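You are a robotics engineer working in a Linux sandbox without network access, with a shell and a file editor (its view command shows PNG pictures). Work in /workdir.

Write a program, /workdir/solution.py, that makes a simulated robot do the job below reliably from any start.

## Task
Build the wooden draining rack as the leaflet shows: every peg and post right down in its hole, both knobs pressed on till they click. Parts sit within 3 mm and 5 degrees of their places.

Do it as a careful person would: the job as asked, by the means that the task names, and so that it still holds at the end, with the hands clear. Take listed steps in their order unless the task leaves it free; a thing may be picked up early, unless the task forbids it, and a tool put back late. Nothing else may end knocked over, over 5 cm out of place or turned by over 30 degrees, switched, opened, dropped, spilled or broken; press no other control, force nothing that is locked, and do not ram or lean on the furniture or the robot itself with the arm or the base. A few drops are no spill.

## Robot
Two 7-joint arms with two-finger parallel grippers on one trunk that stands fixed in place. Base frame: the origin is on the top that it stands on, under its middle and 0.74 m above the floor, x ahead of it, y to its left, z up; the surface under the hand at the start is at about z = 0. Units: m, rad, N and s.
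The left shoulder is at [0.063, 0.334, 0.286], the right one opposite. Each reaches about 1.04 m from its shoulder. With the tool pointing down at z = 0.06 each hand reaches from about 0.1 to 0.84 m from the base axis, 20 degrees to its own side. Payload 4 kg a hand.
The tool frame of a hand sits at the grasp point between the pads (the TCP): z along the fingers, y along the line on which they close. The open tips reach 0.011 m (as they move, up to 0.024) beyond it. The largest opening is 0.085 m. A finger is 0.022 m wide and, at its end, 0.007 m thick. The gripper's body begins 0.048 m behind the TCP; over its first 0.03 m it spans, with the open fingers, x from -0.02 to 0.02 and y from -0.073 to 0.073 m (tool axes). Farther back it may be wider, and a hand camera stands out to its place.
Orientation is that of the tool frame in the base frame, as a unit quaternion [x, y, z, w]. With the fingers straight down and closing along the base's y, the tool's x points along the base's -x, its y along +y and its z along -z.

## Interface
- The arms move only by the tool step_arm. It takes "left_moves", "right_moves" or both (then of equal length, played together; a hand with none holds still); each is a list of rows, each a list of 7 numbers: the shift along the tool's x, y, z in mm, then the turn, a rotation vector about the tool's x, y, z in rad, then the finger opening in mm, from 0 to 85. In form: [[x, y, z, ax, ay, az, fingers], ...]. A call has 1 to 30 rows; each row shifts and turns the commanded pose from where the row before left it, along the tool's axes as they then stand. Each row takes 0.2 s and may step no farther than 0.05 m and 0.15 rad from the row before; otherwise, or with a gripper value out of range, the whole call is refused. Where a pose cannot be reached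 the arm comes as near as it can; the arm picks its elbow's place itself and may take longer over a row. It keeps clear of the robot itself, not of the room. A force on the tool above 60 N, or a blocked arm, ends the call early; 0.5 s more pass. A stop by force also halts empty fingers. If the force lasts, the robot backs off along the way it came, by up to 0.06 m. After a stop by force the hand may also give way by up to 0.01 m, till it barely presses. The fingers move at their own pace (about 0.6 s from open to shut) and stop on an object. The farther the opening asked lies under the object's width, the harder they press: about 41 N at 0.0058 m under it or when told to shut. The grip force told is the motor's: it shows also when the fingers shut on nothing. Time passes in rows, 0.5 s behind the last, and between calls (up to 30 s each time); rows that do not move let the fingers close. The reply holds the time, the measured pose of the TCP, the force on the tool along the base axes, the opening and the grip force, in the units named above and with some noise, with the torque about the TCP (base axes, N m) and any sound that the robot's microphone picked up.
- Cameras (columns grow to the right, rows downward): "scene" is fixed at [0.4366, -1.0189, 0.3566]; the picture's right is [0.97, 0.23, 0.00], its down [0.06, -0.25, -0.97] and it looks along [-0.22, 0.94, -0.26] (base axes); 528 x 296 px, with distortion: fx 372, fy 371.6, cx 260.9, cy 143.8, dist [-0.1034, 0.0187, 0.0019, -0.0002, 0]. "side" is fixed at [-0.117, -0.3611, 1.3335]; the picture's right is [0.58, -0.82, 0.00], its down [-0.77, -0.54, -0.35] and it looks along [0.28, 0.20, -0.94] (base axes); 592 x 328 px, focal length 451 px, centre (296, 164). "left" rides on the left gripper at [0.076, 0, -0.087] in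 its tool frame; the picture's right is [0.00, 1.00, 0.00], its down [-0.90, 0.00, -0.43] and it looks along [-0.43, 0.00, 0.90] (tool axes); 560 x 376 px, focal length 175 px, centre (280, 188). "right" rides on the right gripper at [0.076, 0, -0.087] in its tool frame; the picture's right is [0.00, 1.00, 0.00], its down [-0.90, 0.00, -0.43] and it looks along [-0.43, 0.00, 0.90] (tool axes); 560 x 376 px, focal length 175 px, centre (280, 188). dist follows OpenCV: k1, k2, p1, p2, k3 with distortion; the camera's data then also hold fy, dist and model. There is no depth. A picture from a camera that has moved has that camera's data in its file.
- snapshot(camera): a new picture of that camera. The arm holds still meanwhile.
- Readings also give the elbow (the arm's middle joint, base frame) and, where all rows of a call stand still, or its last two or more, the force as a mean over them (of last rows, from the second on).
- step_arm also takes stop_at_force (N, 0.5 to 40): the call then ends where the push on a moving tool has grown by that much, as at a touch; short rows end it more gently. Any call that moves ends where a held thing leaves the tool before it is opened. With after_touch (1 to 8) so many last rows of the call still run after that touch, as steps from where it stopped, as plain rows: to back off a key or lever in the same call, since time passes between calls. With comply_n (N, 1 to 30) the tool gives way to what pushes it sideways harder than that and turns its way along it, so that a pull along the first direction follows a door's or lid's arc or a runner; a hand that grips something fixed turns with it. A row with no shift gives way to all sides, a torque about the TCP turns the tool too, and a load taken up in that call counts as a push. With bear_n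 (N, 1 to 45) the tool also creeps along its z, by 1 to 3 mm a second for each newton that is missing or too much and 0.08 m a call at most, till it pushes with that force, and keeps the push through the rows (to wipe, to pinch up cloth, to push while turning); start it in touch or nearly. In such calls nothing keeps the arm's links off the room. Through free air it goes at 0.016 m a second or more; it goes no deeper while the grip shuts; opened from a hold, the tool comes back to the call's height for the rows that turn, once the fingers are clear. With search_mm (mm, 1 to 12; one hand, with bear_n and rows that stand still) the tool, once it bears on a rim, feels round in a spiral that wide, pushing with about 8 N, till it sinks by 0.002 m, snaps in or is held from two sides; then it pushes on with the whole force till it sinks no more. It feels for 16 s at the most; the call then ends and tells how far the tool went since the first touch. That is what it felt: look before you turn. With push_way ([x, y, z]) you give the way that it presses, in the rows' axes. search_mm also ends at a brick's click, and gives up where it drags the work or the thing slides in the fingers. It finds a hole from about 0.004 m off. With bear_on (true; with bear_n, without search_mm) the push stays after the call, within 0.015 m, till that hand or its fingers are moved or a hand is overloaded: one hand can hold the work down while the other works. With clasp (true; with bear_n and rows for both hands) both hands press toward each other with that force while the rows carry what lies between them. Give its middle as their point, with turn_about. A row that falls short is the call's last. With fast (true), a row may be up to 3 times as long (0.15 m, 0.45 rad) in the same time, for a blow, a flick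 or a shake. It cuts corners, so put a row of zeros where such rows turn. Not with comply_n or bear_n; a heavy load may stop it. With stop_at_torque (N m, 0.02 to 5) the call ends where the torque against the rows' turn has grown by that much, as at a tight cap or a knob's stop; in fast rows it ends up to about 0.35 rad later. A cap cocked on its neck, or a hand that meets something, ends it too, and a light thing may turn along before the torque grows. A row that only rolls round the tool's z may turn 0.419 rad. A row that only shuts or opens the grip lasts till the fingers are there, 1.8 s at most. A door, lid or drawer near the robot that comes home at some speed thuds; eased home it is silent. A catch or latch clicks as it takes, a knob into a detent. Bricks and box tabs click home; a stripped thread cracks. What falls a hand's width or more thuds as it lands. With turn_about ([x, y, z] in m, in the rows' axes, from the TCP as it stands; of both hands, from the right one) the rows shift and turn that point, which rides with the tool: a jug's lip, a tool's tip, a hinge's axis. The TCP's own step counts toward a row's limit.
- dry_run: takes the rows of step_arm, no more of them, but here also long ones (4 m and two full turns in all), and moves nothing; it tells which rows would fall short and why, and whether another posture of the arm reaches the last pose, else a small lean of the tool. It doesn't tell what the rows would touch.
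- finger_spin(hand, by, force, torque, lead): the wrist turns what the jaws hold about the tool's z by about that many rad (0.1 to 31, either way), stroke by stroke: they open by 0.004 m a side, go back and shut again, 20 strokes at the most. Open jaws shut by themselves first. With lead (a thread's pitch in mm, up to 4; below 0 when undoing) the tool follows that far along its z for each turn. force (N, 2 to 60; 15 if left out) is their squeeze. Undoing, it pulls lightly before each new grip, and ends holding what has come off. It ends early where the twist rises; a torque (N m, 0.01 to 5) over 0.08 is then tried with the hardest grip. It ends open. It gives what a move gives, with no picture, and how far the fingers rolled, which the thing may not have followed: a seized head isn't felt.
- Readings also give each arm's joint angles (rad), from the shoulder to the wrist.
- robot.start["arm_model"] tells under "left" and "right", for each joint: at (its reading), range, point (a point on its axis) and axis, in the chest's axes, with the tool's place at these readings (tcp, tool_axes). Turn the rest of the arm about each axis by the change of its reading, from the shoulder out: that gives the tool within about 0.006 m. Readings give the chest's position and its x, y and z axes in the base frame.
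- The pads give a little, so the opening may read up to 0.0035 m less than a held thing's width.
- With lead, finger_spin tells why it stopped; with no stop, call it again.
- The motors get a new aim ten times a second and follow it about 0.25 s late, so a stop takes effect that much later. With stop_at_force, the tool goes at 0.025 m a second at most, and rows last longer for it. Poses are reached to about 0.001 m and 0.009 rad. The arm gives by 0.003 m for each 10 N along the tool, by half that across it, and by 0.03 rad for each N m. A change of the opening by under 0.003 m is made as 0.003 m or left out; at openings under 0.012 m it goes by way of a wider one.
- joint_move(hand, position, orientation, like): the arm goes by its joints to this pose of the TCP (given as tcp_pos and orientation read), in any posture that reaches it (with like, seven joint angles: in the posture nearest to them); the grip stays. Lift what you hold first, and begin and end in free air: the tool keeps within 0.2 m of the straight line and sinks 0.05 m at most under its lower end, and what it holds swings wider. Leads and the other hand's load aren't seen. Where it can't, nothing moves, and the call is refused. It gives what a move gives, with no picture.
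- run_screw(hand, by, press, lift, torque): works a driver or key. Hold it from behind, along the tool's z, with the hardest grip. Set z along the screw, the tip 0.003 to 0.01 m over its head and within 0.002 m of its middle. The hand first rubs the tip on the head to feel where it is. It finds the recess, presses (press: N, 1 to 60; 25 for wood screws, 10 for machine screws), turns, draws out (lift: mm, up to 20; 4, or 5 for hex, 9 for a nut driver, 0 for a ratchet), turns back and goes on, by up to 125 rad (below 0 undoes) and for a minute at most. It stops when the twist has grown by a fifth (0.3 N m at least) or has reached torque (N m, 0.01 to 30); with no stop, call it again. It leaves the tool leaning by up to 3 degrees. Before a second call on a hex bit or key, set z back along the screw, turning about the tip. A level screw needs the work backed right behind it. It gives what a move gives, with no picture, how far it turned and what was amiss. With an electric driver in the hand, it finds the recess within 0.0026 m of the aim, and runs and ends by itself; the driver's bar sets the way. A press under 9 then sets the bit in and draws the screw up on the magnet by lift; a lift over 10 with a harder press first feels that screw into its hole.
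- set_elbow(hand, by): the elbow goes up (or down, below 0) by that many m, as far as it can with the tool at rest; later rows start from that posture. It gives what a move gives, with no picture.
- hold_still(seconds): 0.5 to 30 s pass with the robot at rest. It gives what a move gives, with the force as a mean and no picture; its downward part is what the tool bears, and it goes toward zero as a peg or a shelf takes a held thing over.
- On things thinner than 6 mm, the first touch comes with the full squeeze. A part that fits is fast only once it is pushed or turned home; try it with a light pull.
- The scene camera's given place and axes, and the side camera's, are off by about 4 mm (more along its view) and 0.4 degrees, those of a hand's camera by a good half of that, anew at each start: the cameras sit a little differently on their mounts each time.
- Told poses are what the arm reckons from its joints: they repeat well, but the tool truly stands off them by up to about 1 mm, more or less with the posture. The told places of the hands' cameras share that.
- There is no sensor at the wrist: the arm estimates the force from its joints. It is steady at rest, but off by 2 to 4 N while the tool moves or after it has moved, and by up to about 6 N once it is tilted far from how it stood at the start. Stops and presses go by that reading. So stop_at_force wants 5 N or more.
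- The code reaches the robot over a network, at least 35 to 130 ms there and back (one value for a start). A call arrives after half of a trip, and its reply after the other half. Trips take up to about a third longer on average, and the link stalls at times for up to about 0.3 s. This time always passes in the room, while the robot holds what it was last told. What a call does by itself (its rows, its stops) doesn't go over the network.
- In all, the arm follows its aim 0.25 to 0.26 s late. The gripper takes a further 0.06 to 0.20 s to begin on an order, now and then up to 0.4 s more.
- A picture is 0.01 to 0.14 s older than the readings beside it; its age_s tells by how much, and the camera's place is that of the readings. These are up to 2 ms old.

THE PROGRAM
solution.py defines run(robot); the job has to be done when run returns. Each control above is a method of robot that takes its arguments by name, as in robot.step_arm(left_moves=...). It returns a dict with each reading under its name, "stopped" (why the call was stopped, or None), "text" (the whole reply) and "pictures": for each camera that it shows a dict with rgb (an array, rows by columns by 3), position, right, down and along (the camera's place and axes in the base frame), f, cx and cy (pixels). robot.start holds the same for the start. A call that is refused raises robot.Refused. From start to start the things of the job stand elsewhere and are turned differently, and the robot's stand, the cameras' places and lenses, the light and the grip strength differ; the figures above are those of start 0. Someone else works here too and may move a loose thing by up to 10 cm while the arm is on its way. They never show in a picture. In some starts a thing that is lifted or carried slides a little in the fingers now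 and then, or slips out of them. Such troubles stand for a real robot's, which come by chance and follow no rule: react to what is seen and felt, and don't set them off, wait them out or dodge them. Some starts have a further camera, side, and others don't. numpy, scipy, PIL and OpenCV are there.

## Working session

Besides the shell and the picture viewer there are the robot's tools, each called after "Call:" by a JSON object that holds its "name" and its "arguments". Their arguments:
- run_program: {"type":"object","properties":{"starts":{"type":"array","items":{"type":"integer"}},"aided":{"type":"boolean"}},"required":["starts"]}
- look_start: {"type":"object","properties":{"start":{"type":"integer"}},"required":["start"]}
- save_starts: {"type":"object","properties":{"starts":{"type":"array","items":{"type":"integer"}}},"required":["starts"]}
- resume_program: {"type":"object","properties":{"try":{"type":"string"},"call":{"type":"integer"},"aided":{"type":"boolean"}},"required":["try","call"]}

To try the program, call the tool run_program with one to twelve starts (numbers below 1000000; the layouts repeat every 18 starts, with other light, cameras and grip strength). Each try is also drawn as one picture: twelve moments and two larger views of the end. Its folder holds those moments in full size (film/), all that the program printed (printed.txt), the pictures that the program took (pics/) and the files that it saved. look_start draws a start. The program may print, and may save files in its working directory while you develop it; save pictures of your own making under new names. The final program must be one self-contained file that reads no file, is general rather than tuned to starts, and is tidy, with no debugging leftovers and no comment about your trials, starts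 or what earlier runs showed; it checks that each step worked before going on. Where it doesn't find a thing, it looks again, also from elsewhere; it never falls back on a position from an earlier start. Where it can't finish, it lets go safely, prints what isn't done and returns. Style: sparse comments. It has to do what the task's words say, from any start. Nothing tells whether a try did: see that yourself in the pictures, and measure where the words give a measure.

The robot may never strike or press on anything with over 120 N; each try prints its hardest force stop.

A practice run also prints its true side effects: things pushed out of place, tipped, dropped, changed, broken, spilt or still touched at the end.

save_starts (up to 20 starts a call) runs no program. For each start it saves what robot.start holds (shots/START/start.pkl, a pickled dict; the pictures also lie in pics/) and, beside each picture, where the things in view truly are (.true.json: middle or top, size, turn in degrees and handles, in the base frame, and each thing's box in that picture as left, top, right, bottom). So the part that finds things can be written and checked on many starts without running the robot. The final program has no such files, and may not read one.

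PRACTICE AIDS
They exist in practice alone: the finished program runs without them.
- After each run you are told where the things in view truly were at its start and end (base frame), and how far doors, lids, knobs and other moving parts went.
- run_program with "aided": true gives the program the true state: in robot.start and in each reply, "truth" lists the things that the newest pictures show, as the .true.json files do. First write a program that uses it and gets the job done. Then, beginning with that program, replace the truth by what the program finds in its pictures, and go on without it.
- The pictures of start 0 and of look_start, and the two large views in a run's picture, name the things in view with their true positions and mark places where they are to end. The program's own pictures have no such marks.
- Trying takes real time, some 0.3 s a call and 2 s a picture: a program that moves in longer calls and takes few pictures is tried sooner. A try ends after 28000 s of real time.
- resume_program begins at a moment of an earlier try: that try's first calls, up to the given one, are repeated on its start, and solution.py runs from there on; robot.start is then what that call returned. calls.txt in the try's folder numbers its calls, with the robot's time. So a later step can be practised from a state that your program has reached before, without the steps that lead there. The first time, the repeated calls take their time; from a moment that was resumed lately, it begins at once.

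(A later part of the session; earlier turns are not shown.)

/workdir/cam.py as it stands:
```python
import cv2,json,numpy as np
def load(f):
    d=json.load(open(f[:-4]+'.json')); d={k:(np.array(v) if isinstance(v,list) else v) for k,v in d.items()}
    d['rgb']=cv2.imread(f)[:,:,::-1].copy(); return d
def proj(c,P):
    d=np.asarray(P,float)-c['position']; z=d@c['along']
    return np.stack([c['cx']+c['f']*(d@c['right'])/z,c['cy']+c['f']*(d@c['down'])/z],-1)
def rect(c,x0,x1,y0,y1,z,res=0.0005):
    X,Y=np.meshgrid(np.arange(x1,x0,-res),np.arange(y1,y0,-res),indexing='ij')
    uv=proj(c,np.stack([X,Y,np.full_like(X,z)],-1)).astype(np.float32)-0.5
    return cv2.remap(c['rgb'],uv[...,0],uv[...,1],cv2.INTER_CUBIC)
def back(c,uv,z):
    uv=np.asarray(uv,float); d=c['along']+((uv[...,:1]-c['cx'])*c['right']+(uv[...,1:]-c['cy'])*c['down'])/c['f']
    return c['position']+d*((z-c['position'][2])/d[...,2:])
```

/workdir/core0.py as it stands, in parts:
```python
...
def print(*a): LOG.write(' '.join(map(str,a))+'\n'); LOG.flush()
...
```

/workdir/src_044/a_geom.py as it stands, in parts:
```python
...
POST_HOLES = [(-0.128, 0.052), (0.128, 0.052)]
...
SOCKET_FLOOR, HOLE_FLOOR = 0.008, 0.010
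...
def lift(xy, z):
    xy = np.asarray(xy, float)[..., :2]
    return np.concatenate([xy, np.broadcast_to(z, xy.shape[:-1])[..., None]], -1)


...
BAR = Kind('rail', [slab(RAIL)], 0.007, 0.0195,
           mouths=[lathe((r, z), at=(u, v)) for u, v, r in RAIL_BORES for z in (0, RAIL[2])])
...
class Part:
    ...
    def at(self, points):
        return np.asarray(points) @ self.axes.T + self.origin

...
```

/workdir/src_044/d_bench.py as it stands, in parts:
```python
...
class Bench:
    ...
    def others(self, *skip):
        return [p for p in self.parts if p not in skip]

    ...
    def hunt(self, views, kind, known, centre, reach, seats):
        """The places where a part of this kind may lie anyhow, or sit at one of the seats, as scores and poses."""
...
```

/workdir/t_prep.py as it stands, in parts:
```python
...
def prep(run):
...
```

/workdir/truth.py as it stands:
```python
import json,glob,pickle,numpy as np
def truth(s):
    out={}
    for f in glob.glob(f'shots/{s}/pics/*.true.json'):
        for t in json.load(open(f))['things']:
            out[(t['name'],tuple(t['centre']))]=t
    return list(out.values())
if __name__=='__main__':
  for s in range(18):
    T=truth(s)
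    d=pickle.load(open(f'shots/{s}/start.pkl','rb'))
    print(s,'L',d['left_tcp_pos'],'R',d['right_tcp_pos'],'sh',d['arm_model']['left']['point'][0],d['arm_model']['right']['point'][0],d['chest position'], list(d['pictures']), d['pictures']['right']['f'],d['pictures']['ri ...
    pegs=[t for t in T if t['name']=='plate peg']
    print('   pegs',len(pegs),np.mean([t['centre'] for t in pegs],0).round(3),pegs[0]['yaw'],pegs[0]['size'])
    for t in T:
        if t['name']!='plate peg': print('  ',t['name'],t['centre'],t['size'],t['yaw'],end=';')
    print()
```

```bash
cd /workdir && cat src/e_move.py; cat t_prep.py; head -c 1500 runs/044_start2050/calls.txt
```

```text
# ---------------------------------------------------------------- getting about and looking round

OUTLOOKS = [[(0.30, 0.42, 0.36, 0, 0.15), (0.30, 0.15, 0.36, 0, 0.15),
             (0.30, 0.02, 0.36, -1.57, 0), (0.33, 0.22, 0.36, -2.9, 0)],
            [(0.22, 0.56, 0.36, 1.2, 0), (0.40, 0.30, 0.38, 0, 0), (0.24, 0.10, 0.34, -2.6, 0)]]

SURE = 0.07


class Mover:
    """The two arms at the bench; one works while the other waits at the side."""

    def __init__(self, robot):
        self.heard = []
        self.arms = [Arm(robot, name, self.heard) for name in ('right', 'left')]
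        self.bench = Bench(self.arms)
        self.active = None

    def held(self):
        return [arm.load for arm in self.arms if arm.load]

    def way(self, arm, goal, opening=0.0, then=()):
        """A path to the goal that the arm can follow and go on from, or None. The other arm makes room."""
        if self.active not in (None, arm):
            self.park(self.active)
        arm.raise_elbow()
        relief, opening = self.bench.relief(arm.load), max(opening, arm.opening, arm.gap)
        paths = relief.routes(arm, arm.pose, goal, opening, arm.cargo())
        return next((p for p in paths if arm.can(dense([*p, *then]))), None)

    def fly(self, arm, path, opening=None, watch=None, detours=2):
        """Follows the path; comes down gently, and only if the watched part is still in its place."""
        self.active = arm
        aloft = np.argmax(norm((path - path[-1]) * (1, 1, 0, 1, 1)) < 1e-6) + 1
        for leg in np.array_split(path[:aloft], aloft // 20 + 1):
            if not arm.follow(leg, opening):
                if arm.stopped:
                    raise Trouble('the %s arm met something' % arm.name)
                path = self.way(arm, path[-1]) if detours else None
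                if path is None:
                    raise Shortfall('the %s arm fell short' % arm.name)
                return self.fly(arm, path, opening, watch, detours - 1)
            arm.raise_elbow()
        if watch:
            self.sight(arm, watch)
        if arm.tcp[2] > path[-1, 2] + 0.003:
            self.creep(arm, path[-1], 12)

    def creep(self, arm, pose, force=8):
        """Goes straight to the pose's place, which should be free."""
        if arm.shift(pose[:3] - arm.tcp, stop_at_force=force):
            raise Trouble('the %s hand met something' % arm.name)

    def sight(self, arm, part):
        view = arm.look()
        if not self.bench.sight(view, part):
            raise Trouble('the %s is not where it was' % part.kind.name, part)
        return view

    def travel(self, arm, goal, opening=None):
        """Goes to the goal if it can, and tells whether it did."""
        path = self.way(arm, np.array(goal, float), opening or 0.0)
        with contextlib.suppress(Shortfall):
            if path is not None:
                self.fly(arm, path, opening)
                return True
        return False

    def park(self, arm):
        rest = np.r_[arm.shoulder[:2] + (0.12, 0.31 * arm.side), 0.40, 1.2 * arm.side, 0.0]
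        self.active = arm
        if not self.travel(arm, rest):
            arm.follow([raised(arm.pose, max(0.38 - arm.tcp[2], 0))])
            if arm.tcp[2] < 0.27 or not arm.swing(rest):
                raise Trouble('the %s arm cannot get out of the way' % arm.name)
        self.active = None

    def stances(self, arm, relief, opening, offset, tilt, target, psi=None, count=2, cargo=NOTHING, mark=None):
        """The best few hand poses, unlike each other, that put a point of the tool frame at the target.

        The cargo, in the tool frame, needs room too; the mark should be in the camera's view.
        """
        bearing, axes = arm.bearing(np.r_[target, 0, 0]), frame(0.0, tilt)
        psi = bearing + (np.arange(-3.1, 3.11, 0.1) if psi is None else wrap(np.asarray(psi) - bearing))
        poses = np.c_[np.tile(target, (len(psi), 1)), psi, np.full(len(psi), tilt)]
        poses[:, :3] = spread(-(axes @ offset)[None], poses)[:, 0]
        cost = (np.maximum(arm.strain(poses), arm.strain(raised(poses, 0.05))) + 0.1 * abs(psi - bearing)
                + relief.crowding(spread(np.vstack([relief.hand(opening, tilt), cargo @ axes.T]), poses))
                + 30 * (relief.overlap(arm.limbs(poses), 0.014) > 0))
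        if mark is not None:
            line = mark + np.linspace(0.15, 1, 18)[:, None] * (spread((axes @ CAMERA)[None], poses) - mark)
            cost += 9 * (relief.overlap(line, 0.004) > 0)
        best = []
        while len(best) < count and cost.min() < 100:
            k = cost.argmin()
            best.append((cost[k], poses[k]))
            cost[abs(psi - psi[k]) < 0.8] = np.inf
        return best

    def circle(self, arm, point, aside, height):
        """Views of a point from three sides."""
        relief, opening = self.bench.relief(arm.load), None if arm.load else 0.085
        bearing, views = arm.bearing(np.r_[point, 0, 0]), []
        for psi in bearing + np.array([2.0, 0.0, -2.0]) * np.copysign(1, arm.pose[3] - bearing):
            pose = np.r_[point[:2] + aside * heading(psi), height, psi, 0.0]
            pose[0] = max(pose[0], 0.22 if height > 0.2 else 0.1)
            out = arm.wrist(pose)[:2]
            pose[:2] += out / norm(out) * max(0.29 - norm(out), 0)
            hand = np.vstack([relief.hand(0.085, 0.0), arm.cargo() @ frame(0.0).T])
            pose[0] -= max(spread(hand, pose[None])[..., 0].max() + 0.035 - self.bench.wall, 0)
            pose = raised(pose, max(relief.overlap(spread(hand, pose[None]), 0.022)[0], 0))
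            if self.travel(arm, pose, opening):
                views.append(arm.look().without(self.held(), 3))
        return views

    def peer(self, point, aside, height):
        """Such views, by the arm that is best placed for them and if need be by the other too."""
        views = []
        for arm in sorted(self.arms, key=lambda a: a.strain(np.r_[point[:2], height, a.bearing(np.r_[point, 0, 0]), 0])
                          + 4 * (a is not self.active) - 200 * bool(a.load)):
            if len(views) < 3 - bool(self.held()):
                views += self.circle(arm, point, aside, height)
        return views

    def overlook(self, poses):
        """Each arm's views from these places, which are given for the left one."""
        views = {arm: [] for arm in self.arms}
        for arm in sorted(self.arms, key=lambda a: a is not self.active):
            for pose in poses:
                if self.travel(arm, np.multiply(pose, (1, arm.side, 1, arm.side, 1))):
                    views[arm].append(arm.look().without(self.held(), 3))
        return views

    def prepare(self):
        """Finds the parts, and the error of each hand's camera on its mount."""
        bench, views = self.bench, {arm: [] for arm in self.arms}
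        for arm in self.arms:
            arm.follow([raised(arm.pose, max(0.38 - arm.tcp[2], 0))], 0.085)
        for arm in sorted(self.arms, key=lambda a: -a.side * a.tcp[1]):
            self.park(arm)
        for poses in OUTLOOKS:
            views = {arm: views[arm] + more for arm, more in self.overlook(poses).items()}
            every = sum(views.values(), [])
            missed = bench.find_all(every, [])
            if not missed:
                break
        else:
            raise Trouble('cannot find the ' + ' and the '.join(p.kind.name for p in missed))
        bench.map_clutter(every)
        for arm in self.arms[::-1]:
            close = self.circle(arm, bench.base.origin, 0.0, 0.22)
            arm.mount, pose = calibrate(close, bench.base.pose, arm.mount)
            note('cal', arm.name, len(close), arm.mount * 1000, pose)
            bench.base.put(pose)
            views[arm] += close
            for view in views[arm]:
                view.remount(arm.mount)
        bench.find_all(every, [])
        bench.remember(every)
        bench.map_clutter(sum(views.values(), []))

    def seek(self, part, doubted, seats):
        """Finds a part that may have been moved or have fallen: from near its last place, then from elsewhere."""
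        bench, known = self.bench, self.bench.others(part, *doubted)
        loose = [p for p in known if p not in (bench.base, bench.holder)]
        if part not in bench.base.riders + bench.holder.riders:
            part.origin = part.origin - UP * (part.at(part.kind.corners)[:, 2].min())
        last, checked, best = part.middle, [], (0.0, None, [])
        views = self.peer(last, 0.06, 0.27)
        for poses, reach in zip([[], *OUTLOOKS], (0.35, 0.6, 1.0)):
            views += sum(self.overlook(poses).values(), [])
            if part in (bench.base, bench.holder):
                if bench.stayed(views, part) or bench.find(views, part, [p for p in known if p not in part.riders]):
                    return
                continue
            leads, fresh = bench.hunt(views, part.kind, loose, last, reach, seats), []
            for score, pose in sorted(leads, key=lambda lead: -lead[0] / (1 + 3 * norm(lead[1][:3] - last)))[:3]:
                if best[0] < SURE and score > 0.02 and all(norm(pose[:3] - place) > 0.03 for place in checked):
                    checked.append(pose[:3])
                    part.lay(pose)
                    fresh += self.peer(pose[:3], 0.04, part.top + 0.05)
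                    near = bench.nearest(views + fresh, pose[:3])[:6]
                    close = [(*lead, near) for lead in bench.hunt(near, part.kind, loose, pose[:3], 0.07, seats)]
                    best = max([best] + close, key=lambda lead: lead[0])
            if best[0] > SURE:
                break
            views = fresh or views
        score, pose, views = best
        if score < 0.6 * SURE:
            raise Lost('cannot find the %s' % part.kind.name)
        part.lay(orient_knob([v.without(loose) for v in views], pose) if part.kind is KNOB else pose)
from dev import *
import dev
dev.VERBOSE=True
def pics(run):
    d=glob.glob('runs/'+run.replace('_','_start'))[0]
    return sorted((x for x in glob.glob(d+'/pics/*.png') if not x.split('/')[-1].startswith('000')),key=lambda x:int(x.split('/')[-1].split('_')[0]))
def prep(run):
    fs=pics(run); J=Job(fake()); B=J.bench; arms={a.name:a for a in J.arms}
    def mk(f):
        a=arms[f.split('_')[-1][:-4]]; c=load(f); v=View(c,0.085,a.mount); v.rgb=c['rgb']; v.arm=a; return v
    every=[mk(f) for f in fs[:8]]
    print(B.find_all(every,[])); B.map_clutter(every)
    allv=list(every)
    for k in (8,11):
        close=[mk(f) for f in fs[k:k+3]]; a=close[0].arm
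        a.mount,pose=calibrate(close,B.base.pose,a.mount); print('cal',a.name,a.mount*1000,pose); B.base.put(pose)
        allv+=close
        for v in allv:
            if v.arm is a: v.remount(a.mount)
    print(B.find_all(every,[])); B.remember(every); B.map_clutter(allv)
    return J,fs,mk,every
if __name__=='__main__':
    J,fs,mk,every=prep(sys.argv[1]); B=J.bench
    print([ (p.kind.name,p.pose) for p in B.parts[:6]])
    print(B.sight(mk(fs[14]),B.holder))
1 1.1 s step_arm
2 1.9 s step_arm
3 4.2 s set_elbow
4 4.3 s dry_run
5 8.7 s step_arm
6 12.9 s step_arm
7 13.0 s dry_run
8 17.0 s step_arm
9 20.8 s step_arm
10 24.6 s step_arm
11 24.7 s dry_run
12 28.3 s step_arm
13 30.5 s step_arm
14 30.6 s snapshot
15 30.7 s dry_run
16 33.5 s step_arm
17 33.6 s snapshot
18 33.7 s dry_run
19 37.1 s step_arm
20 37.1 s snapshot
21 37.2 s dry_run
22 40.6 s step_arm
23 40.7 s snapshot
24 40.8 s dry_run
25 45.2 s step_arm
26 49.5 s step_arm
27 49.6 s dry_run
28 53.6 s step_arm
29 55.8 s step_arm
30 55.8 s snapshot
31 56.0 s dry_run
32 58.7 s step_arm
33 58.8 s snapshot
34 58.9 s dry_run
35 62.3 s step_arm
36 62.4 s snapshot
37 62.5 s dry_run
38 65.9 s step_arm
39 66.0 s snapshot
40 70.6 s dry_run
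41 73.1 s step_arm
42 79.3 s step_arm
43 79.4 s snapshot
44 79.5 s dry_run
45 83.2 s step_arm
46 83.3 s snapshot
47 83.5 s dry_run
48 87.5 s step_arm
49 90.5 s set_elbow
50 90.6 s snapshot
51 90.9 s dry_run
52 95.5 s step_arm
53 100.0 s step_arm
54 100.1 s dry_run
55 104.1 s step_arm
56 108.0 s step_arm
57 115.8 s step_arm
58 115.9 s snapshot
59 116.0 s dry_run
60 119.8 s step_arm
61 119.9 s snapshot
62 120.0 s dry_run
63 124.0 s step_arm
64 124.1 s snapshot
65 125.3 s dry_run
66 129.3 s step_arm
67 133.3 s step_arm
68 137.2 s step_arm
69 137.3 s dry_run
70 137.4 s dry_run
71 141.0 s step_arm
72 144.4 s step_arm
73 144.5 s snapshot
74 152.4 s step_arm
75 152.5 s snapshot
76 153.3 s step_arm
77 157.3 s step_arm
78 159.4 s step_arm
79 160.7 s step_arm
80 16
```

```bash
cd /workdir && awk 'NR>=120' runs/044_start2050/calls.txt | grep -v dry_run | awk '{printf "%s:%s:%s ", $1,$2,substr($4,1,4)}' | fold -w 4000; echo; ls runs/044_start2050/pics/*.png | xargs -n1 basename | sort -n | tr '\n' ' '; cat dbg.py; cat x3.py
```

```text
120:204.5:step 121:205.3:step 122:206.0:step 123:206.8:step 124:207.6:step 125:210.1:step 126:212.3:step 127:213.4:step 128:215.3:step 129:216.6:step 130:216.7:snap 133:220.5:step 134:220.6:snap 135:228.4:step 136:228.5:snap 137:229.5:step 138:231.4:step 139:232.8:step 140:233.9:step 142:235.4:step 143:239.0:hold 145:241.9:step 146:244.7:step 147:244.8:snap 149:248.4:step 150:248.5:snap 152:252.0:step 153:252.1:snap 155:255.6:step 156:255.7:snap 158:260.3:step 159:264.7:step 161:268.8:step 162:271.0:step 163:271.1:snap 165:274.2:step 166:274.2:snap 168:277.7:step 169:277.8:snap 171:281.3:step 172:281.4:snap 174:284.9:step 175:289.0:step 176:289.1:snap 178:293.3:step 179:293.4:snap 181:297.4:step 182:297.5:snap 184:299.8:step 185:299.9:snap 187:304.0:step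 188:304.1:snap 190:308.2:step 191:310.5:step 192:310.5:snap 194:313.8:step 195:322.2:step 196:322.3:snap 198:325.2:step 199:328.0:step 200:328.1:snap 202:332.1:step 203:332.2:snap 205:335.3:step 206:335.4:snap 208:339.7:step 209:339.7:snap 211:344.1:step 212:354.2:step 213:354.3:snap 215:358.7:step 216:364.7:step 217:364.7:snap 219:367.6:step 220:370.4:step 221:370.5:snap 223:374.6:step 224:374.7:snap 226:379.8:step 227:382.5:step 228:382.6:snap 230:385.6:step 231:385.7:snap 233:389.2:step 234:389.3:snap 236:392.9:step 237:392.9:snap 239:397.4:step 240:401.6:step 242:405.7:step 243:407.9:step 244:407.9:snap 246:410.9:step 247:410.9:snap 249:414.4:step 250:414.5:snap 252:418.8:step 253:418.9:snap 255:426.3:step 256:438.5:step 257:438.5:snap 259:441.4:step 260:444.0:step 261:444.1:snap 263:448.2:step 264:448.3:snap 266:454.8:step 267:457.7:step 268:467.6:step 269:469.2:step 270:470.5:step 271:471.9:step 273:476.7:step 274:481.2:step 275:481.3:snap 277:484.9:step 278:485.0:snap 280:488.5:step 281:488.6:snap 283:492.1:step 284:492.2:snap 286:496.8:step 287:501.0:step 289:505.1:step 290:507.3:step 291:507.4:snap 293:510.4:step 294:510.5:snap 296:514.0:step 297:514.1:snap 299:517.8:step 300:517.9:snap 302:521.3:step 303:525.6:step 304:525.6:snap 306:529.8:step 307:529.8:snap 309:533.9:step 310:534.0:snap 312:536.4:step 313:536.5:snap 315:541.0:step 316:541.1:snap 318:545.7:step 319:548.0:step 320:548.0:snap 322:551.2:step 323:559.6:step 324:559.6:snap 326:562.5:step 327:565.1:step 328:565.2:snap 330:569.3:step 331:569.4:snap 333:575.1:step 334:585.6:step 335:587.2:step 336:588.6:step 337:590.0:step 339:593.5:step 340:596.6:step 341:596.7:snap 343:599.8:step 344:599.9:snap 346:603.4:step 347:603.5:snap 349:606.9:step 350:607.0:snap 352:611.5:step 353:615.7:step 355:619.8:step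 356:621.9:step 357:622.0:snap 359:624.9:step 360:625.0:snap 362:628.5:step 363:628.5:snap 365:632.1:step 366:632.2:snap 368:635.0:step 369:639.2:step 370:639.3:snap 372:643.5:step 373:643.6:snap 375:647.7:step 376:647.8:snap 378:650.7:step 379:650.8:snap 381:655.1:step 382:655.2:snap 384:659.3:step 385:661.5:step 386:661.6:snap 388:665.2:step 389:674.4:step 390:674.5:snap 392:677.4:step 393:679.9:step 394:680.0:snap 396:684.2:step 397:684.3:snap 399:689.8:step 400:692.7:step 401:702.6:step 402:704.2:step 403:705.6:step 404:707.0:step 406:711.6:step 407:716.0:step 408:716.1:snap 410:719.7:step 411:719.8:snap 413:723.5:step 414:723.5:snap 416:727.1:step 417:727.1:snap 419:731.6:step 420:736.1:step 422:740.2:step 423:742.3:step 424:742.4:snap 426:745.5:step 427:745.5:snap 429:749.0:step 430:749.1:snap 432:752.6:step 433:752.7:snap 435:756.5:step 436:760.7:step 437:760.8:snap 439:764.9:step 440:765.0:snap 442:769.1:step 443:769.1:snap 445:771.5:step 446:771.5:snap 448:776.0:step 449:776.1:snap 451:780.6:step 452:782.9:step 453:783.0:snap 455:786.3:step 456:794.7:step 457:794.8:snap 459:797.7:step 460:800.3:step 461:800.4:snap 463:804.5:step 464:804.5:snap 466:810.4:step 467:813.9:step 468:817.3:step 470:820.4:step 471:823.4:step 472:837.1:step 473:838.3:step 474:839.0:step 476:843.3:step 477:843.4:snap 479:846.3:step 480:846.4:snap 482:849.9:step 483:850.0:snap 485:854.2:step 486:854.3:snap 488:858.8:step 489:863.0:
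step 491:867.1:step 492:869.3:step 493:869.4:snap 495:872.4:step 496:872.5:snap 498:876.0:step 499:876.1:snap 501:879.6:step 502:879.7:snap 504:883.1:step 505:887.2:step 506:887.3:snap 508:891.6:step 509:891.7:snap 511:895.8:step 512:895.9:snap 514:898.2:step 515:898.3:snap 517:902.8:step 518:902.9:snap 520:907.4:step 521:909.7:step 522:909.8:snap 524:913.0:step 525:921.4:step 526:921.5:snap 528:924.5:step 529:927.1:step 530:927.2:snap 532:931.3:step 533:931.4:snap 535:935.6:step 536:945.8:step 537:947.3:step 538:948.7:step 539:950.0:step 541:954.1:step 542:958.0:step 543:958.1:snap 545:961.8:step 546:961.9:snap 548:965.4:step 549:965.5:snap 551:969.7:step 552:969.8:snap 554:974.3:step 555:978.5:step 557:982.5:step 558:984.9:step 559:985.0:snap 561:988.6:step 562:988.7:snap 564:992.4:step 565:992.5:snap 567:996.0:step 568:998.5:set_ 569:998.6:snap 571:1001.4:step 572:1005.6:step 573:1005.7:snap 575:1009.9:step 576:1012.8:set_ 577:1012.9:snap 579:1017.0:step 580:1017.0:snap 582:1020.0:step 583:1020.0:snap 585:1024.4:step 586:1024.4:snap 588:1028.5:step 589:1030.8:step 590:1030.9:snap 592:1034.5:step 593:1042.9:step 594:1043.0:snap 596:1045.9:step 597:1048.5:step 598:1048.6:snap 600:1052.7:step 601:1055.3:set_ 602:1055.4:snap 607:1059.3:step 608:1066.6:join 
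000_left.png 000_right.png 000_scene.png 000_side.png 018_right.png 021_right.png 025_right.png 028_right.png 037_left.png 041_left.png 044_left.png 048_left.png 054_left.png 057_left.png 062_left.png 073_right.png 076_right.png 080_right.png 091_left.png 094_left.png 102_left.png 103_left.png 109_left.png 120_left.png 124_left.png 126_left.png 135_left.png 136_left.png 143_left.png 155_left.png 159_left.png 162_left.png 174_left.png 177_left.png 180_left.png 184_left.png 192_right.png 195_right.png 198_right.png 201_right.png 206_right.png 209_right.png 212_right.png 215_right.png 218_right.png 223_right.png 227_right.png 232_right.png 235_right.png 238_right.png 241_right.png 246_right.png 251_right.png 255_right.png 258_right.png 262_right.png 266_right.png 269_right.png 272_right.png 280_left.png 283_left.png 286_left.png 289_left.png 294_left.png 298_left.png 301_left.png 313_left.png 316_left.png 319_left.png 322_left.png 330_right.png 333_right.png 336_right.png 339_right.png 344_right.png 347_right.png 350_right.png 353_right.png 356_right.png 360_right.png 365_right.png 369_right.png 372_right.png 383_right.png 386_right.png 389_right.png 392_right.png 400_left.png 403_left.png 406_left.png 409_left.png 413_left.png 416_left.png 419_left.png 422_left.png 426_left.png 430_left.png 434_left.png 438_left.png 441_left.png 453_left.png 456_left.png 459_left.png 463_left.png 470_right.png 473_right.png 476_right.png 479_right.png 483_right.png 486_right.png 490_right.png 493_right.png 496_right.png 500_right.png 504_right.png 508_right.png 511_right.png 525_left.png 528_left.png 531_left.png 535_left.png 542_right.png 545_right.png 548_right.png 551_right.png 555_right.png 558_right.png 561_right.png 564_right.png 568_right.png 572_right.png 576_right.png 580_right.png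 583_right.png 594_right.png 597_right.png 600_right.png 603_right.png 610_left.png 613_left.png 616_left.png 620_left.png 625_left.png 629_left.png 632_left.png 635_left.png 638_left.png 642_left.png 646_left.png 650_left.png 654_left.png 
np.set_printoptions(suppress=True,linewidth=250,precision=3)
import os,time
LOG=open('log.txt','w') if not globals().get('OFFLINE') else None
def _f(x):
    if isinstance(x,(float,np.floating)): return '%.3f'%x
    if isinstance(x,(tuple,list)): return '('+' '.join(_f(y) for y in x)+')'
    if isinstance(x,np.ndarray) and x.ndim==1: return '['+' '.join(('%.1f' if abs(x).max()>4 else '%.3f')%y for y in x)+']'
    return str(x)
NCALL=[0]
def note(*a):
    s=' '.join(_f(x) for x in a)
    if LOG: LOG.write(s+'\n'); LOG.flush()
    elif globals().get('VERBOSE'): print(s)
def note_move(arm,r,rows,how):
    ex=[l[:150] for l in r['text'].split('\n') if not l.startswith(('hardest','left_','right_','chest','clock','truth','left joints','right joints','stopped'))]
    note('     ',arm.name[0],'t%.0f'%r['clock'],len(rows),arm.tcp*1000,'%.3f %.3f'%tuple(arm.pose[3:]),'F%.0f,%.0f,%.0f'%tuple(r[arm.name+'_wrist_force']),'e%.0f/%.0f'%(arm.elbow_height*1000,((arm.shoulder+arm.elbow(arm.pose))[2]-arm.elbow_height)*1000),'g%.1f'%(arm.gap*1000),
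         ('foot '+_f(arm.load.origin*1000)) if arm.load else '',{k[:6]:v for k,v in how.items() if k!='push_way'} or '',('STOP '+r['stopped'].split(':',1)[-1][:50]) if r['stopped'] else '',ex or '')
_look=Arm.look
def _look2(self):
    v=_look(self); NCALL[0]+=1; v.n=NCALL[0]
    note('    look#%d'%NCALL[0],self.name[0])
    if LOG and 'JOB' in globals():
        import pickle
        B=JOB[0].bench
        with open('state.pkl','ab') as f: pickle.dump(dict(n=NCALL[0],arm=self.name,gap=self.gap,mount=self.mount,load=B.parts.index(self.load) if self.load else None,parts=[(p.origin,p.axes) for p in B.parts]),f)
    return v
Arm.look=_look2
_init=Job.__init__
def _init2(self,robot):
    _init(self,robot); globals()['JOB']=[self]
Job.__init__=_init2

# practice only: opens the fingers during chosen carries
def _inject(robot):
    seed=int(abs(robot.start['left_tcp_pos'][0])*1e4+abs(robot.start['right_tcp_pos'][1])*1e4)+SALT; rng=np.random.default_rng(seed)
    todo={i for i in range(14) if rng.random()<RATE[min(i,5) if i<13 else 6]}
    note('PLANNED DROPS',sorted(todo))
    deliver,follow=Job.deliver,Arm.follow; armed=[False]
    def deliver2(self,arm,spot,height):
        i=[k for k,s in enumerate(self.steps) if s[2] is spot][0]
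        armed[0]=i in todo; todo.discard(i)
        try: return deliver(self,arm,spot,height)
        finally: armed[0]=False
    def follow2(arm,path,opening=None,**how):
        if not(armed[0] and arm.load): return follow(arm,path,opening,**how)
        armed[0]=False; part=arm.load; path=dense([arm.pose,*path]); k=int(len(path)*rng.random()**0.7)
        if k>3: follow(arm,path[:k-3])
        rest=dense([arm.pose,*path[max(k-3,0):k+2]]); rows=arm.rows(rest,0.0)
        for r in rows[-3:]: r[6]=part.kind.width*1000+12
        arm.opening=part.kind.width+0.012
        arm.send(rows,rest[-1,3]); arm.load=None
        note('DROP',part.kind.name,k,len(path),part.origin)
        arm.unwind(robot.hold_still(seconds=3))
        raise Trouble('the %s was dropped on purpose'%part.kind.name,part)
    Job.deliver,Arm.follow=deliver2,follow2
    seek=Mover.seek; snap=robot.snapshot; T=[]
    class R:
        def __getattr__(s,k): return getattr(robot,k)
        def snapshot(s,**k):
            r=snap(**k); T.extend(r.get('truth') or []); return r
    def seek2(self,part,*a):
        T.clear(); n0=NCALL[0]
        try: seek(self,part,*a)
        finally:
            name={PEG:'plate peg',POST:'rail post',KNOB:'rail knob',POT:'cutlery pot',BAR:'cloth rail'}.get(part.kind)
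            known=np.array([p.middle for p in self.bench.parts if p is not part])
            c=[t for t in T if t['name']==name and norm(known-t['centre']).min()>0.008]; t=c[-1] if c else None
            b=self.bench.base.pose
            note('SOUGHT',part.kind.name,'looks %d-%d'%(n0+1,NCALL[0]),'uv',turn(part.middle[:2]-b[:2],-b[2]),'z',part.middle[2],'lean %.0f'%np.degrees(part.lean),t and ('true',t['tilt'],'err',((part.middle-t['centre'])*1000).round().tolist()))
            if t:
                import json
                open('drops.jsonl','a').write(json.dumps(dict(part=self.bench.parts.index(part),at=list(part.middle),looks=list(range(n0+1,NCALL[0]+1)),truth=t))+'\n')
        if FLIP and part.kind is KNOB and abs(part.lean-1.55)<0.1 and not flipped:
            flipped.append(1); u=part.axes[:,2]; part.lay(np.r_[part.middle,np.arctan2(-u[1],-u[0]),1.55,0]); note('DROP flipped belief')
    Mover.seek=seek2; flipped=[]
    prepare=Job.prepare
    def prepare2(self): self.steps=self.steps[:ONLY]; prepare(self)
    Job.prepare=prepare2
    return R()
_run=run
def run(robot):
    _run(_inject(robot))
    note('END',[k.name for k,_,_ in JOB[0].to_do()])
SALT=5; RATE=(0.0,0.0,0.0,1,1,0.05,0.7); ONLY=5; FLIP=True
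```

```bash
cd /workdir && sed -n 1,237p src/a_geom.py
```

```text
"""Builds the wooden draining rack: posts, rail, knobs, two rows of pegs, pot."""
import contextlib
import copy
import dataclasses
import functools
import itertools
import re

import cv2
import numpy as np
from scipy import ndimage
from scipy.optimize import least_squares, minimize
from scipy.spatial import ConvexHull
from scipy.spatial.transform import Rotation

# Parts, in metres. A pose on the table is (x, y, yaw).
BASE = (0.300, 0.144, 0.030)
HOLDER = (0.220, 0.084, 0.024)
RAIL = (0.292, 0.024, 0.014)
POST_HOLES = [(-0.128, 0.052), (0.128, 0.052)]
PEG_HOLES = [(u, v) for v in (0.012, -0.046) for u in (-0.115, -0.075, -0.035, 0.005)]
POT_HOLE = (0.085, -0.020)
BORES = ([(*h, 0.0082) for h in POST_HOLES] + [(*h, 0.0063) for h in PEG_HOLES]
         + [(*POT_HOLE, 0.0284)])
RAIL_BORES = [(-0.128, 0.0, 0.006), (0.128, 0.0, 0.006)]
SOCKETS = [(u, v) for u in (0.09, 0.045, 0.0, -0.045, -0.09) for v in (-0.0225, 0.0225)]
SOCKET_BORES = [(u, v, 0.0087 if u > 0.08 else 0.0067) for u, v in SOCKETS]
SOCKET_FLOOR, HOLE_FLOOR = 0.008, 0.010
SHOULDER = 0.135
RAIL_LEVEL = HOLE_FLOOR + SHOULDER

HOVER, SIGHT = 0.008, 0.045
CAMERA = np.array([0.076, 0.0, -0.087])
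UP = np.array([0.0, 0.0, 1.0])
NOTHING = np.zeros((0, 3))


def wrap(a):
    return (a + np.pi) % (2 * np.pi) - np.pi


def heading(a):
    return np.stack([np.cos(a), np.sin(a)], -1)


def turn(v, a):
    v = np.asarray(v, float)
    c, s = np.cos(a), np.sin(a)
    return np.stack([c * v[..., 0] - s * v[..., 1], s * v[..., 0] + c * v[..., 1]], -1)


def place(pose, uv):
    return turn(uv, pose[2]) + np.asarray(pose[:2])


def lift(xy, z):
    xy = np.asarray(xy, float)[..., :2]
    return np.concatenate([xy, np.broadcast_to(z, xy.shape[:-1])[..., None]], -1)


def norm(v):
    return np.linalg.norm(v, axis=-1)


def frame(psi, tilt=0.0):
    """Tool axes: the camera's side faces psi, and the hand leans to that side by tilt."""
    c, s, ct, st = np.cos(psi), np.sin(psi), np.cos(tilt), np.sin(tilt)
    return np.array([[c * ct, s, -c * st], [s * ct, -c, -s * st], [-st, 0.0, -ct]])


def pointing(psi, tilt):
    return -lift(heading(psi) * np.sin(tilt)[..., None], np.cos(tilt))


def spin(yaw):
    return Rotation.from_rotvec(yaw * UP).as_matrix()


def attitude(yaw, lean, roll):
    return Rotation.from_euler('ZYX', [yaw, lean, roll]).as_matrix()


def step(x, lo, hi):
    return np.clip((x - lo) / (hi - lo), 0, 1)


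def box(x, y, z):
    return np.array(list(itertools.product(x, y, z)), float)


def slab(size):
    return box((-size[0] / 2, size[0] / 2), (-size[1] / 2, size[1] / 2), (0, size[2]))


def lathe(*profile, at=(0, 0)):
    """The corners of a round solid, from (radius, height) pairs."""
    ring = heading(np.arange(24) * np.pi / 12)
    return np.vstack([lift(at + radius * ring, z) for radius, z in profile])


def finger_reach(gap):
    return 0.024 - 0.057 * (1 - np.sqrt(1 - ((gap / 2 - 0.0057) / 0.057) ** 2))


def gripper_solids(gap):
    """Convex pieces of the hand in the tool frame: pads, links, palm, then the rest."""
    h, tip = gap / 2, finger_reach(gap)
    knuckle = -0.070 - 0.26 * gap
    pads, links = [], []
    for s in (-1, 1):
        pads.append(box((-0.011, 0.011), (s * h, s * (h + 0.008)), (tip - 0.042, tip)))
        joint = box((-0.02, 0.02), (s * h, s * (h + 0.016)), (tip - 0.055, tip - 0.042))
        links.append(np.vstack([joint, box((-0.02, 0.02), (s * 0.006, s * 0.02), (-0.08,))]))
        joint = box((-0.015, 0.015), (s * h, s * (h + 0.029)), (tip - 0.055, tip - 0.042))
        links.append(np.vstack([joint, box((-0.015, 0.015), (s * 0.045, s * 0.067), (knuckle,))]))
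    palm = np.vstack([box((-0.02, 0.02), (-0.022, 0.022), (-0.048,)),
                      box((-0.02, 0.02), (-0.043, 0.043), (-0.08, -0.1))])
    rest = [lathe((0.039, -0.095), (0.039, -0.16)), lathe((0.046, -0.16), (0.046, -0.34)),
            box((-0.057, -0.02), (-0.018, 0.018), (-0.08, -0.125)),
            box((0.062, 0.099), (-0.014, 0.014), (-0.083, -0.118)),
            box((0.03, 0.083), (-0.047, 0.047), (-0.135, -0.18))]
    return pads + links + [palm] + rest


def skin(solids, spacing=0.004):
    """Points all over the faces of convex solids."""
    points = []
    for solid in solids:
        for corners in solid[ConvexHull(solid).simplices]:
            n = int(norm(corners - np.roll(corners, 1, 0)).max() / spacing) + 1
            i, j = np.triu_indices(n + 1)
            points.append(np.stack([i, j - i, n - j], 1) / n @ corners)
    return np.vstack(points)


def thinned(points, cell):
    return points[np.unique(np.floor(points / cell) @ (1, 1024, 1024 ** 2), return_index=True)[1]]


def underside(points, cell=0.005):
    """The lowest of the points over each small patch of ground."""
    points = points[np.argsort(points[:, 2])]
    return points[np.unique(np.floor(points[:, :2] / cell) @ (1, 4096), return_index=True)[1]]


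@functools.lru_cache(None)
def gripper_skin(gap):
    """Points on the hand and on the space that its pads sweep as they shut."""
    solids = gripper_solids(gap)
    return skin(solids + [np.vstack(solids[:2])])


@functools.lru_cache(None)
def gripper_underside(gap, tilt):
    return underside(gripper_skin(gap) @ frame(0.0, tilt).T)


@functools.lru_cache(None)
def gripper_shell(gap, tilt):
    front = gripper_skin(gap)[gripper_skin(gap)[:, 2] > -0.2]
    return np.vstack([thinned(front, 0.01) @ frame(0.0, tilt).T, gripper_underside(gap, tilt)])


def gripper_depth(gap, tilt):
    """How far the hand's lowest point lies under the TCP."""
    return -(np.vstack(gripper_solids(gap)) @ frame(0.0, tilt)[2]).min()


class Kind:
    """A sort of part: its convex pieces, where it meets the pads, the leans at which it rests, its openings."""

    def __init__(self, name, solids, grip=0.0, pinch=0.0, rests=(0.0,), mouths=()):
        self.name, self.solids, self.mouths = name, solids, mouths
        self.grip, self.pinch, self.rests = grip, pinch, rests
        self.width = 2 * max(s[:, 1].max() for s in solids)
        self.height = max(s[:, 2].max() for s in solids)
        self.opening, self.loose = self.width + 0.018, self.width + 0.014
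        self.corners, self.cloud = np.vstack(solids), thinned(skin(solids, 0.006), 0.008)
        size = np.ptp(self.corners, axis=0)
        self.length, self.middle = size.max(), self.height / 2 * UP
        spine = np.eye(3)[size.argmax()] * (self.length - 0.006)
        self.probes = self.middle + np.linspace(-0.5, 0.5, 12)[:, None] * spine


BOARD = Kind('base', [slab(BASE)])
BLOCK = Kind('holder', [slab(HOLDER)])
BAR = Kind('rail', [slab(RAIL)], 0.007, 0.0195,
           mouths=[lathe((r, z), at=(u, v)) for u, v, r in RAIL_BORES for z in (0, RAIL[2])])
PEG = Kind('peg', [lathe((0.005, 0), (0.006, 0.001), (0.006, 0.094), (0.005, 0.095))], 0.084, 0.006, (0, np.pi / 2))
POST = Kind('post', [lathe((0.007, 0), (0.008, 0.001), (0.008, SHOULDER)),
                     lathe((0.005, SHOULDER), (0.005, 0.160), (0.004, 0.161))], 0.118, 0.004, (0, np.pi / 2))
KNOB = Kind('knob', [lathe((0.0095, 0), (0.0113, 0.003), (0.012, 0.012), (0.011, 0.017), (0.009, 0.021),
                           (0.006, 0.0238), (0.002, 0.025))], 0.013, 0.0175, (0, 1.55, 2.2, 2.76, np.pi))
POT = Kind('pot', [lathe((0.0275, 0), (0.0275, 0.095))], 0.075, 0.004, (0, np.pi / 2, np.pi), [lathe((0.025, 0.095))])
COLUMN = Kind('column', [lathe((0.05, 0), (0.05, 0.36))])
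MAST = Kind('mast', [lathe((0.042, 0), (0.042, 0.12)), box((-0.15, 0.02), (-0.02, 0.02), (0, 0.5))])


class Part:
    """A thing's pose: the middle of its foot and its axes. Riders go where it goes; range is how far off it may be."""

    def __init__(self, kind, origin=(0, 0, 0), yaw=0.0):
        self.kind, self.origin, self.axes = kind, np.array(origin, float), spin(yaw)
        self.riders, self.range = [], np.inf

    def at(self, points):
        return np.asarray(points) @ self.axes.T + self.origin

    def solids(self):
        return [self.at(s) for s in self.kind.solids]

    @property
    def lean(self):
        return np.arccos(np.clip(self.axes[2, 2], -1, 1))

    @property
    def middle(self):
        return self.at(self.kind.middle)

    @property
    def top(self):
        return max(s[:, 2].max() for s in self.solids())

    @property
    def pose(self):
        return np.r_[self.origin[:2], np.arctan2(self.axes[1, 0], self.axes[0, 0])]

    def put(self, pose):
        """Moves it level to the pose."""
        origin, swing = self.origin, spin(pose[2] - self.pose[2])
        for p in self.riders + [self]:
            p.origin, p.axes = swing @ (p.origin - origin) + lift(pose, origin[2]), swing @ p.axes

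    def lay(self, pose):
        """Gives it the place of its middle and its yaw, lean and roll."""
        self.axes = attitude(*pose[3:])
        self.origin = pose[:3] - self.axes @ self.kind.middle
```

```bash
cd /workdir && cat mos.py; python3 - <<'E'
import cv2,numpy as np
d='runs/044_start2050/pics/'
ns=['159_left','162_left','174_left','177_left','180_left','184_left','266_right','269_right','272_right']
ims=[cv2.imread(d+n+'.png') for n in ns]
for i,n in zip(ims,ns): cv2.putText(i,n,(5,20),0,0.6,(0,255,255),2)
cv2.imwrite('/tmp/m.png',np.vstack([np.hstack(ims[k:k+3]) for k in (0,3,6)]))
E
```

```text
import cv2,sys,numpy as np
def mos(fs,out,cols=2,scale=1.5,rot=False,crop=None):
    ims=[]
    for f in fs:
        im=cv2.imread(f) if isinstance(f,str) else f
        if crop: im=im[crop[1]:crop[3],crop[0]:crop[2]]
        if rot: im=im[::-1,::-1]
        im=cv2.resize(im,None,fx=scale,fy=scale,interpolation=cv2.INTER_CUBIC)
        if isinstance(f,str): cv2.putText(im,f.split('/')[-1][:-4],(4,16),0,0.5,(0,255,255),1)
        ims.append(im)
    h=max(i.shape[0] for i in ims);w=max(i.shape[1] for i in ims)
    ims=[cv2.copyMakeBorder(i,0,h-i.shape[0],0,w-i.shape[1],0) for i in ims]
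    while len(ims)%cols: ims.append(np.zeros_like(ims[0]))
    cv2.imwrite(out,np.vstack([np.hstack(ims[i:i+cols]) for i in range(0,len(ims),cols)]))
```

View /tmp/m.png

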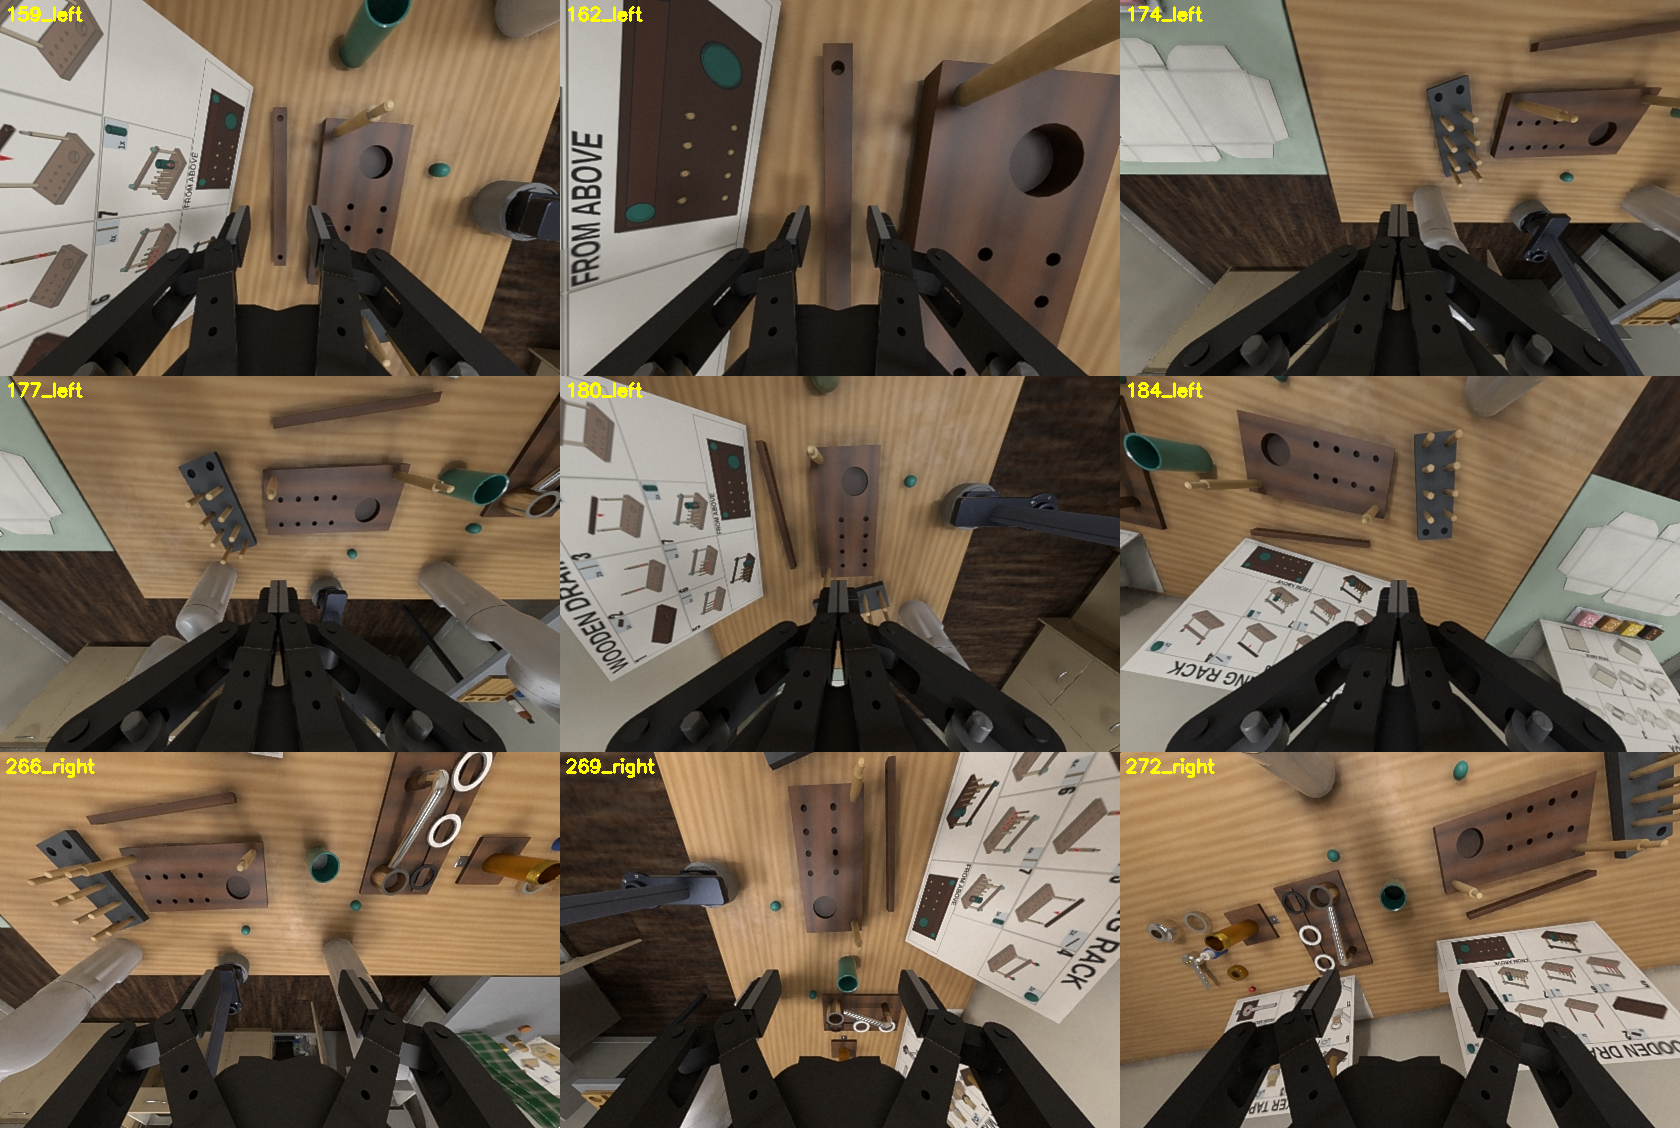

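```bash
cd /workdir && cat dev.py; cat > /tmp/t1.py <<'E'
from t_prep import *
import dev
dev.VERBOSE=False
J,fs,mk,every=prep('044_2050'); B=J.bench
dev.VERBOSE=True
num={int(f.split('/')[-1].split('_')[0]):f for f in fs}
for p,h in zip(B.rods[:2],POST_HOLES):
    B.holder.riders.remove(p); B.base.riders.append(p); p.origin=B.base.at(lift(h,HOLE_FLOOR))
for grp in ([266,269,272,280,283,286],[280,283,286,289,294],[372,383,386,389,392],[441,453,456,459,463],[511,525,528,531,535],[583,594,597,600,603],[638,642,646,650,654]):
    vs=[mk(num[n]) for n in grp]
    loose=[p for p in B.others(B.rail) if p not in (B.base,B.holder)]
    leads=B.hunt(vs,BAR,loose,np.array([0.42,0.05,0.01]),0.1,[])
    print(grp,[(round(s,3),p) for s,p in leads[:2]])
E
PYTHONPATH=.:$PYTHONPATH python3 /tmp/t1.py
```

```text
import glob,json,sys,time,cv2,numpy as np,pickle,types
from cam import load
from mos import mos
from truth import truth
OFFLINE=True
for f in sorted(glob.glob('src/*.py'))+['dbg.py']: exec(compile(open(f).read(),f,'exec'))
def things(s):
    N={}
    for t in truth(s%18): N.setdefault(t['name'],[]).append(t)
    return N
def tp(t): return np.array([*t['centre'][:2],np.radians(t['yaw'])])
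def fake(s=0): return types.SimpleNamespace(start=pickle.load(open(f'shots/{s%18}/start.pkl','rb')))
[]
cal left [ 0.697 -0.222  0.39  -2.202  2.395  0.921] [ 0.282  0.034 -1.533]
cal right [ 0.31  -1.744 -5.343  1.343 -0.732  0.532] [ 0.28   0.034 -1.533]
[]
   hunt rail 6 ((0.280 [0.414 0.079 0.012] [4.8 0.0]) (0.159 [0.406 0.139 0.012] [1.701 0.000]) (0.027 [0.420 0.026 0.007] [1.686 0.000]))
[266, 269, 272, 280, 283, 286] [(np.float64(0.28), array([0.414, 0.079, 0.012, 4.836, 0.   , 1.571])), (np.float64(0.159), array([0.406, 0.139, 0.012, 1.701, 0.   , 1.571]))]
   hunt rail 5 ((0.266 [0.414 0.081 0.012] [1.694 0.000]) (0.143 [0.406 0.137 0.020] [4.8 0.1]))
[280, 283, 286, 289, 294] [(np.float64(0.266), array([0.414, 0.081, 0.012, 1.694, 0.   , 1.571])), (np.float64(0.143), array([0.406, 0.137, 0.02 , 4.841, 0.055, 1.571]))]
   hunt rail 5 ((0.219 [0.413 0.080 0.012] [5.0 0.0]) (-0.011 [0.424 0.029 0.007] [4.9 0.0]) (-0.184 [0.440 -0.048 0.007] [1.741 0.000]))
[372, 383, 386, 389, 392] [(np.float64(0.219), array([0.413, 0.08 , 0.012, 4.96 , 0.   , 1.571])), (np.float64(-0.011), array([0.424, 0.029, 0.007, 4.944, 0.   , 0.   ]))]
   hunt rail 5 ((0.244 [0.412 0.084 0.012] [5.0 0.0]) (0.150 [0.397 0.129 0.019] [1.891 0.045]) (0.150 [0.430 0.035 0.012] [1.916 0.000]))
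[441, 453, 456, 459, 463] [(np.float64(0.244), array([0.412, 0.084, 0.012, 5.028, 0.   , 1.571])), (np.float64(0.15), array([0.397, 0.129, 0.019, 1.891, 0.045, 1.571]))]
   hunt rail 5 ((0.271 [0.411 0.086 0.012] [1.895 0.000]) (0.165 [0.426 0.042 0.012] [1.896 0.000]) (0.074 [0.439 0.003 0.012] [5.0 0.0]))
[511, 525, 528, 531, 535] [(np.float64(0.271), array([0.411, 0.086, 0.012, 1.895, 0.   , 1.571])), (np.float64(0.165), array([0.426, 0.042, 0.012, 1.896, 0.   , 1.571]))]
   hunt rail 5 ((0.195 [0.413 0.085 0.012] [5.3 0.0]) (0.157 [0.466 0.008 0.012] [2.166 0.000]) (0.067 [0.431 0.038 0.031] [2.045 0.169]))
[583, 594, 597, 600, 603] [(np.float64(0.195), array([0.413, 0.085, 0.012, 5.257, 0.   , 1.571])), (np.float64(0.157), array([0.466, 0.008, 0.012, 2.166, 0.   , 1.571]))]
   hunt rail 5 ((0.292 [0.415 0.084 0.012] [5.3 0.0]) (0.278 [0.438 0.048 0.012] [5.3 0.0]) (0.210 [0.460 0.013 0.012] [2.138 0.000]))
[638, 642, 646, 650, 654] [(np.float64(0.292), array([0.415, 0.084, 0.012, 5.264, 0.   , 1.571])), (np.float64(0.278), array([0.438, 0.048, 0.012, 5.281, 0.   , 1.571]))]
```

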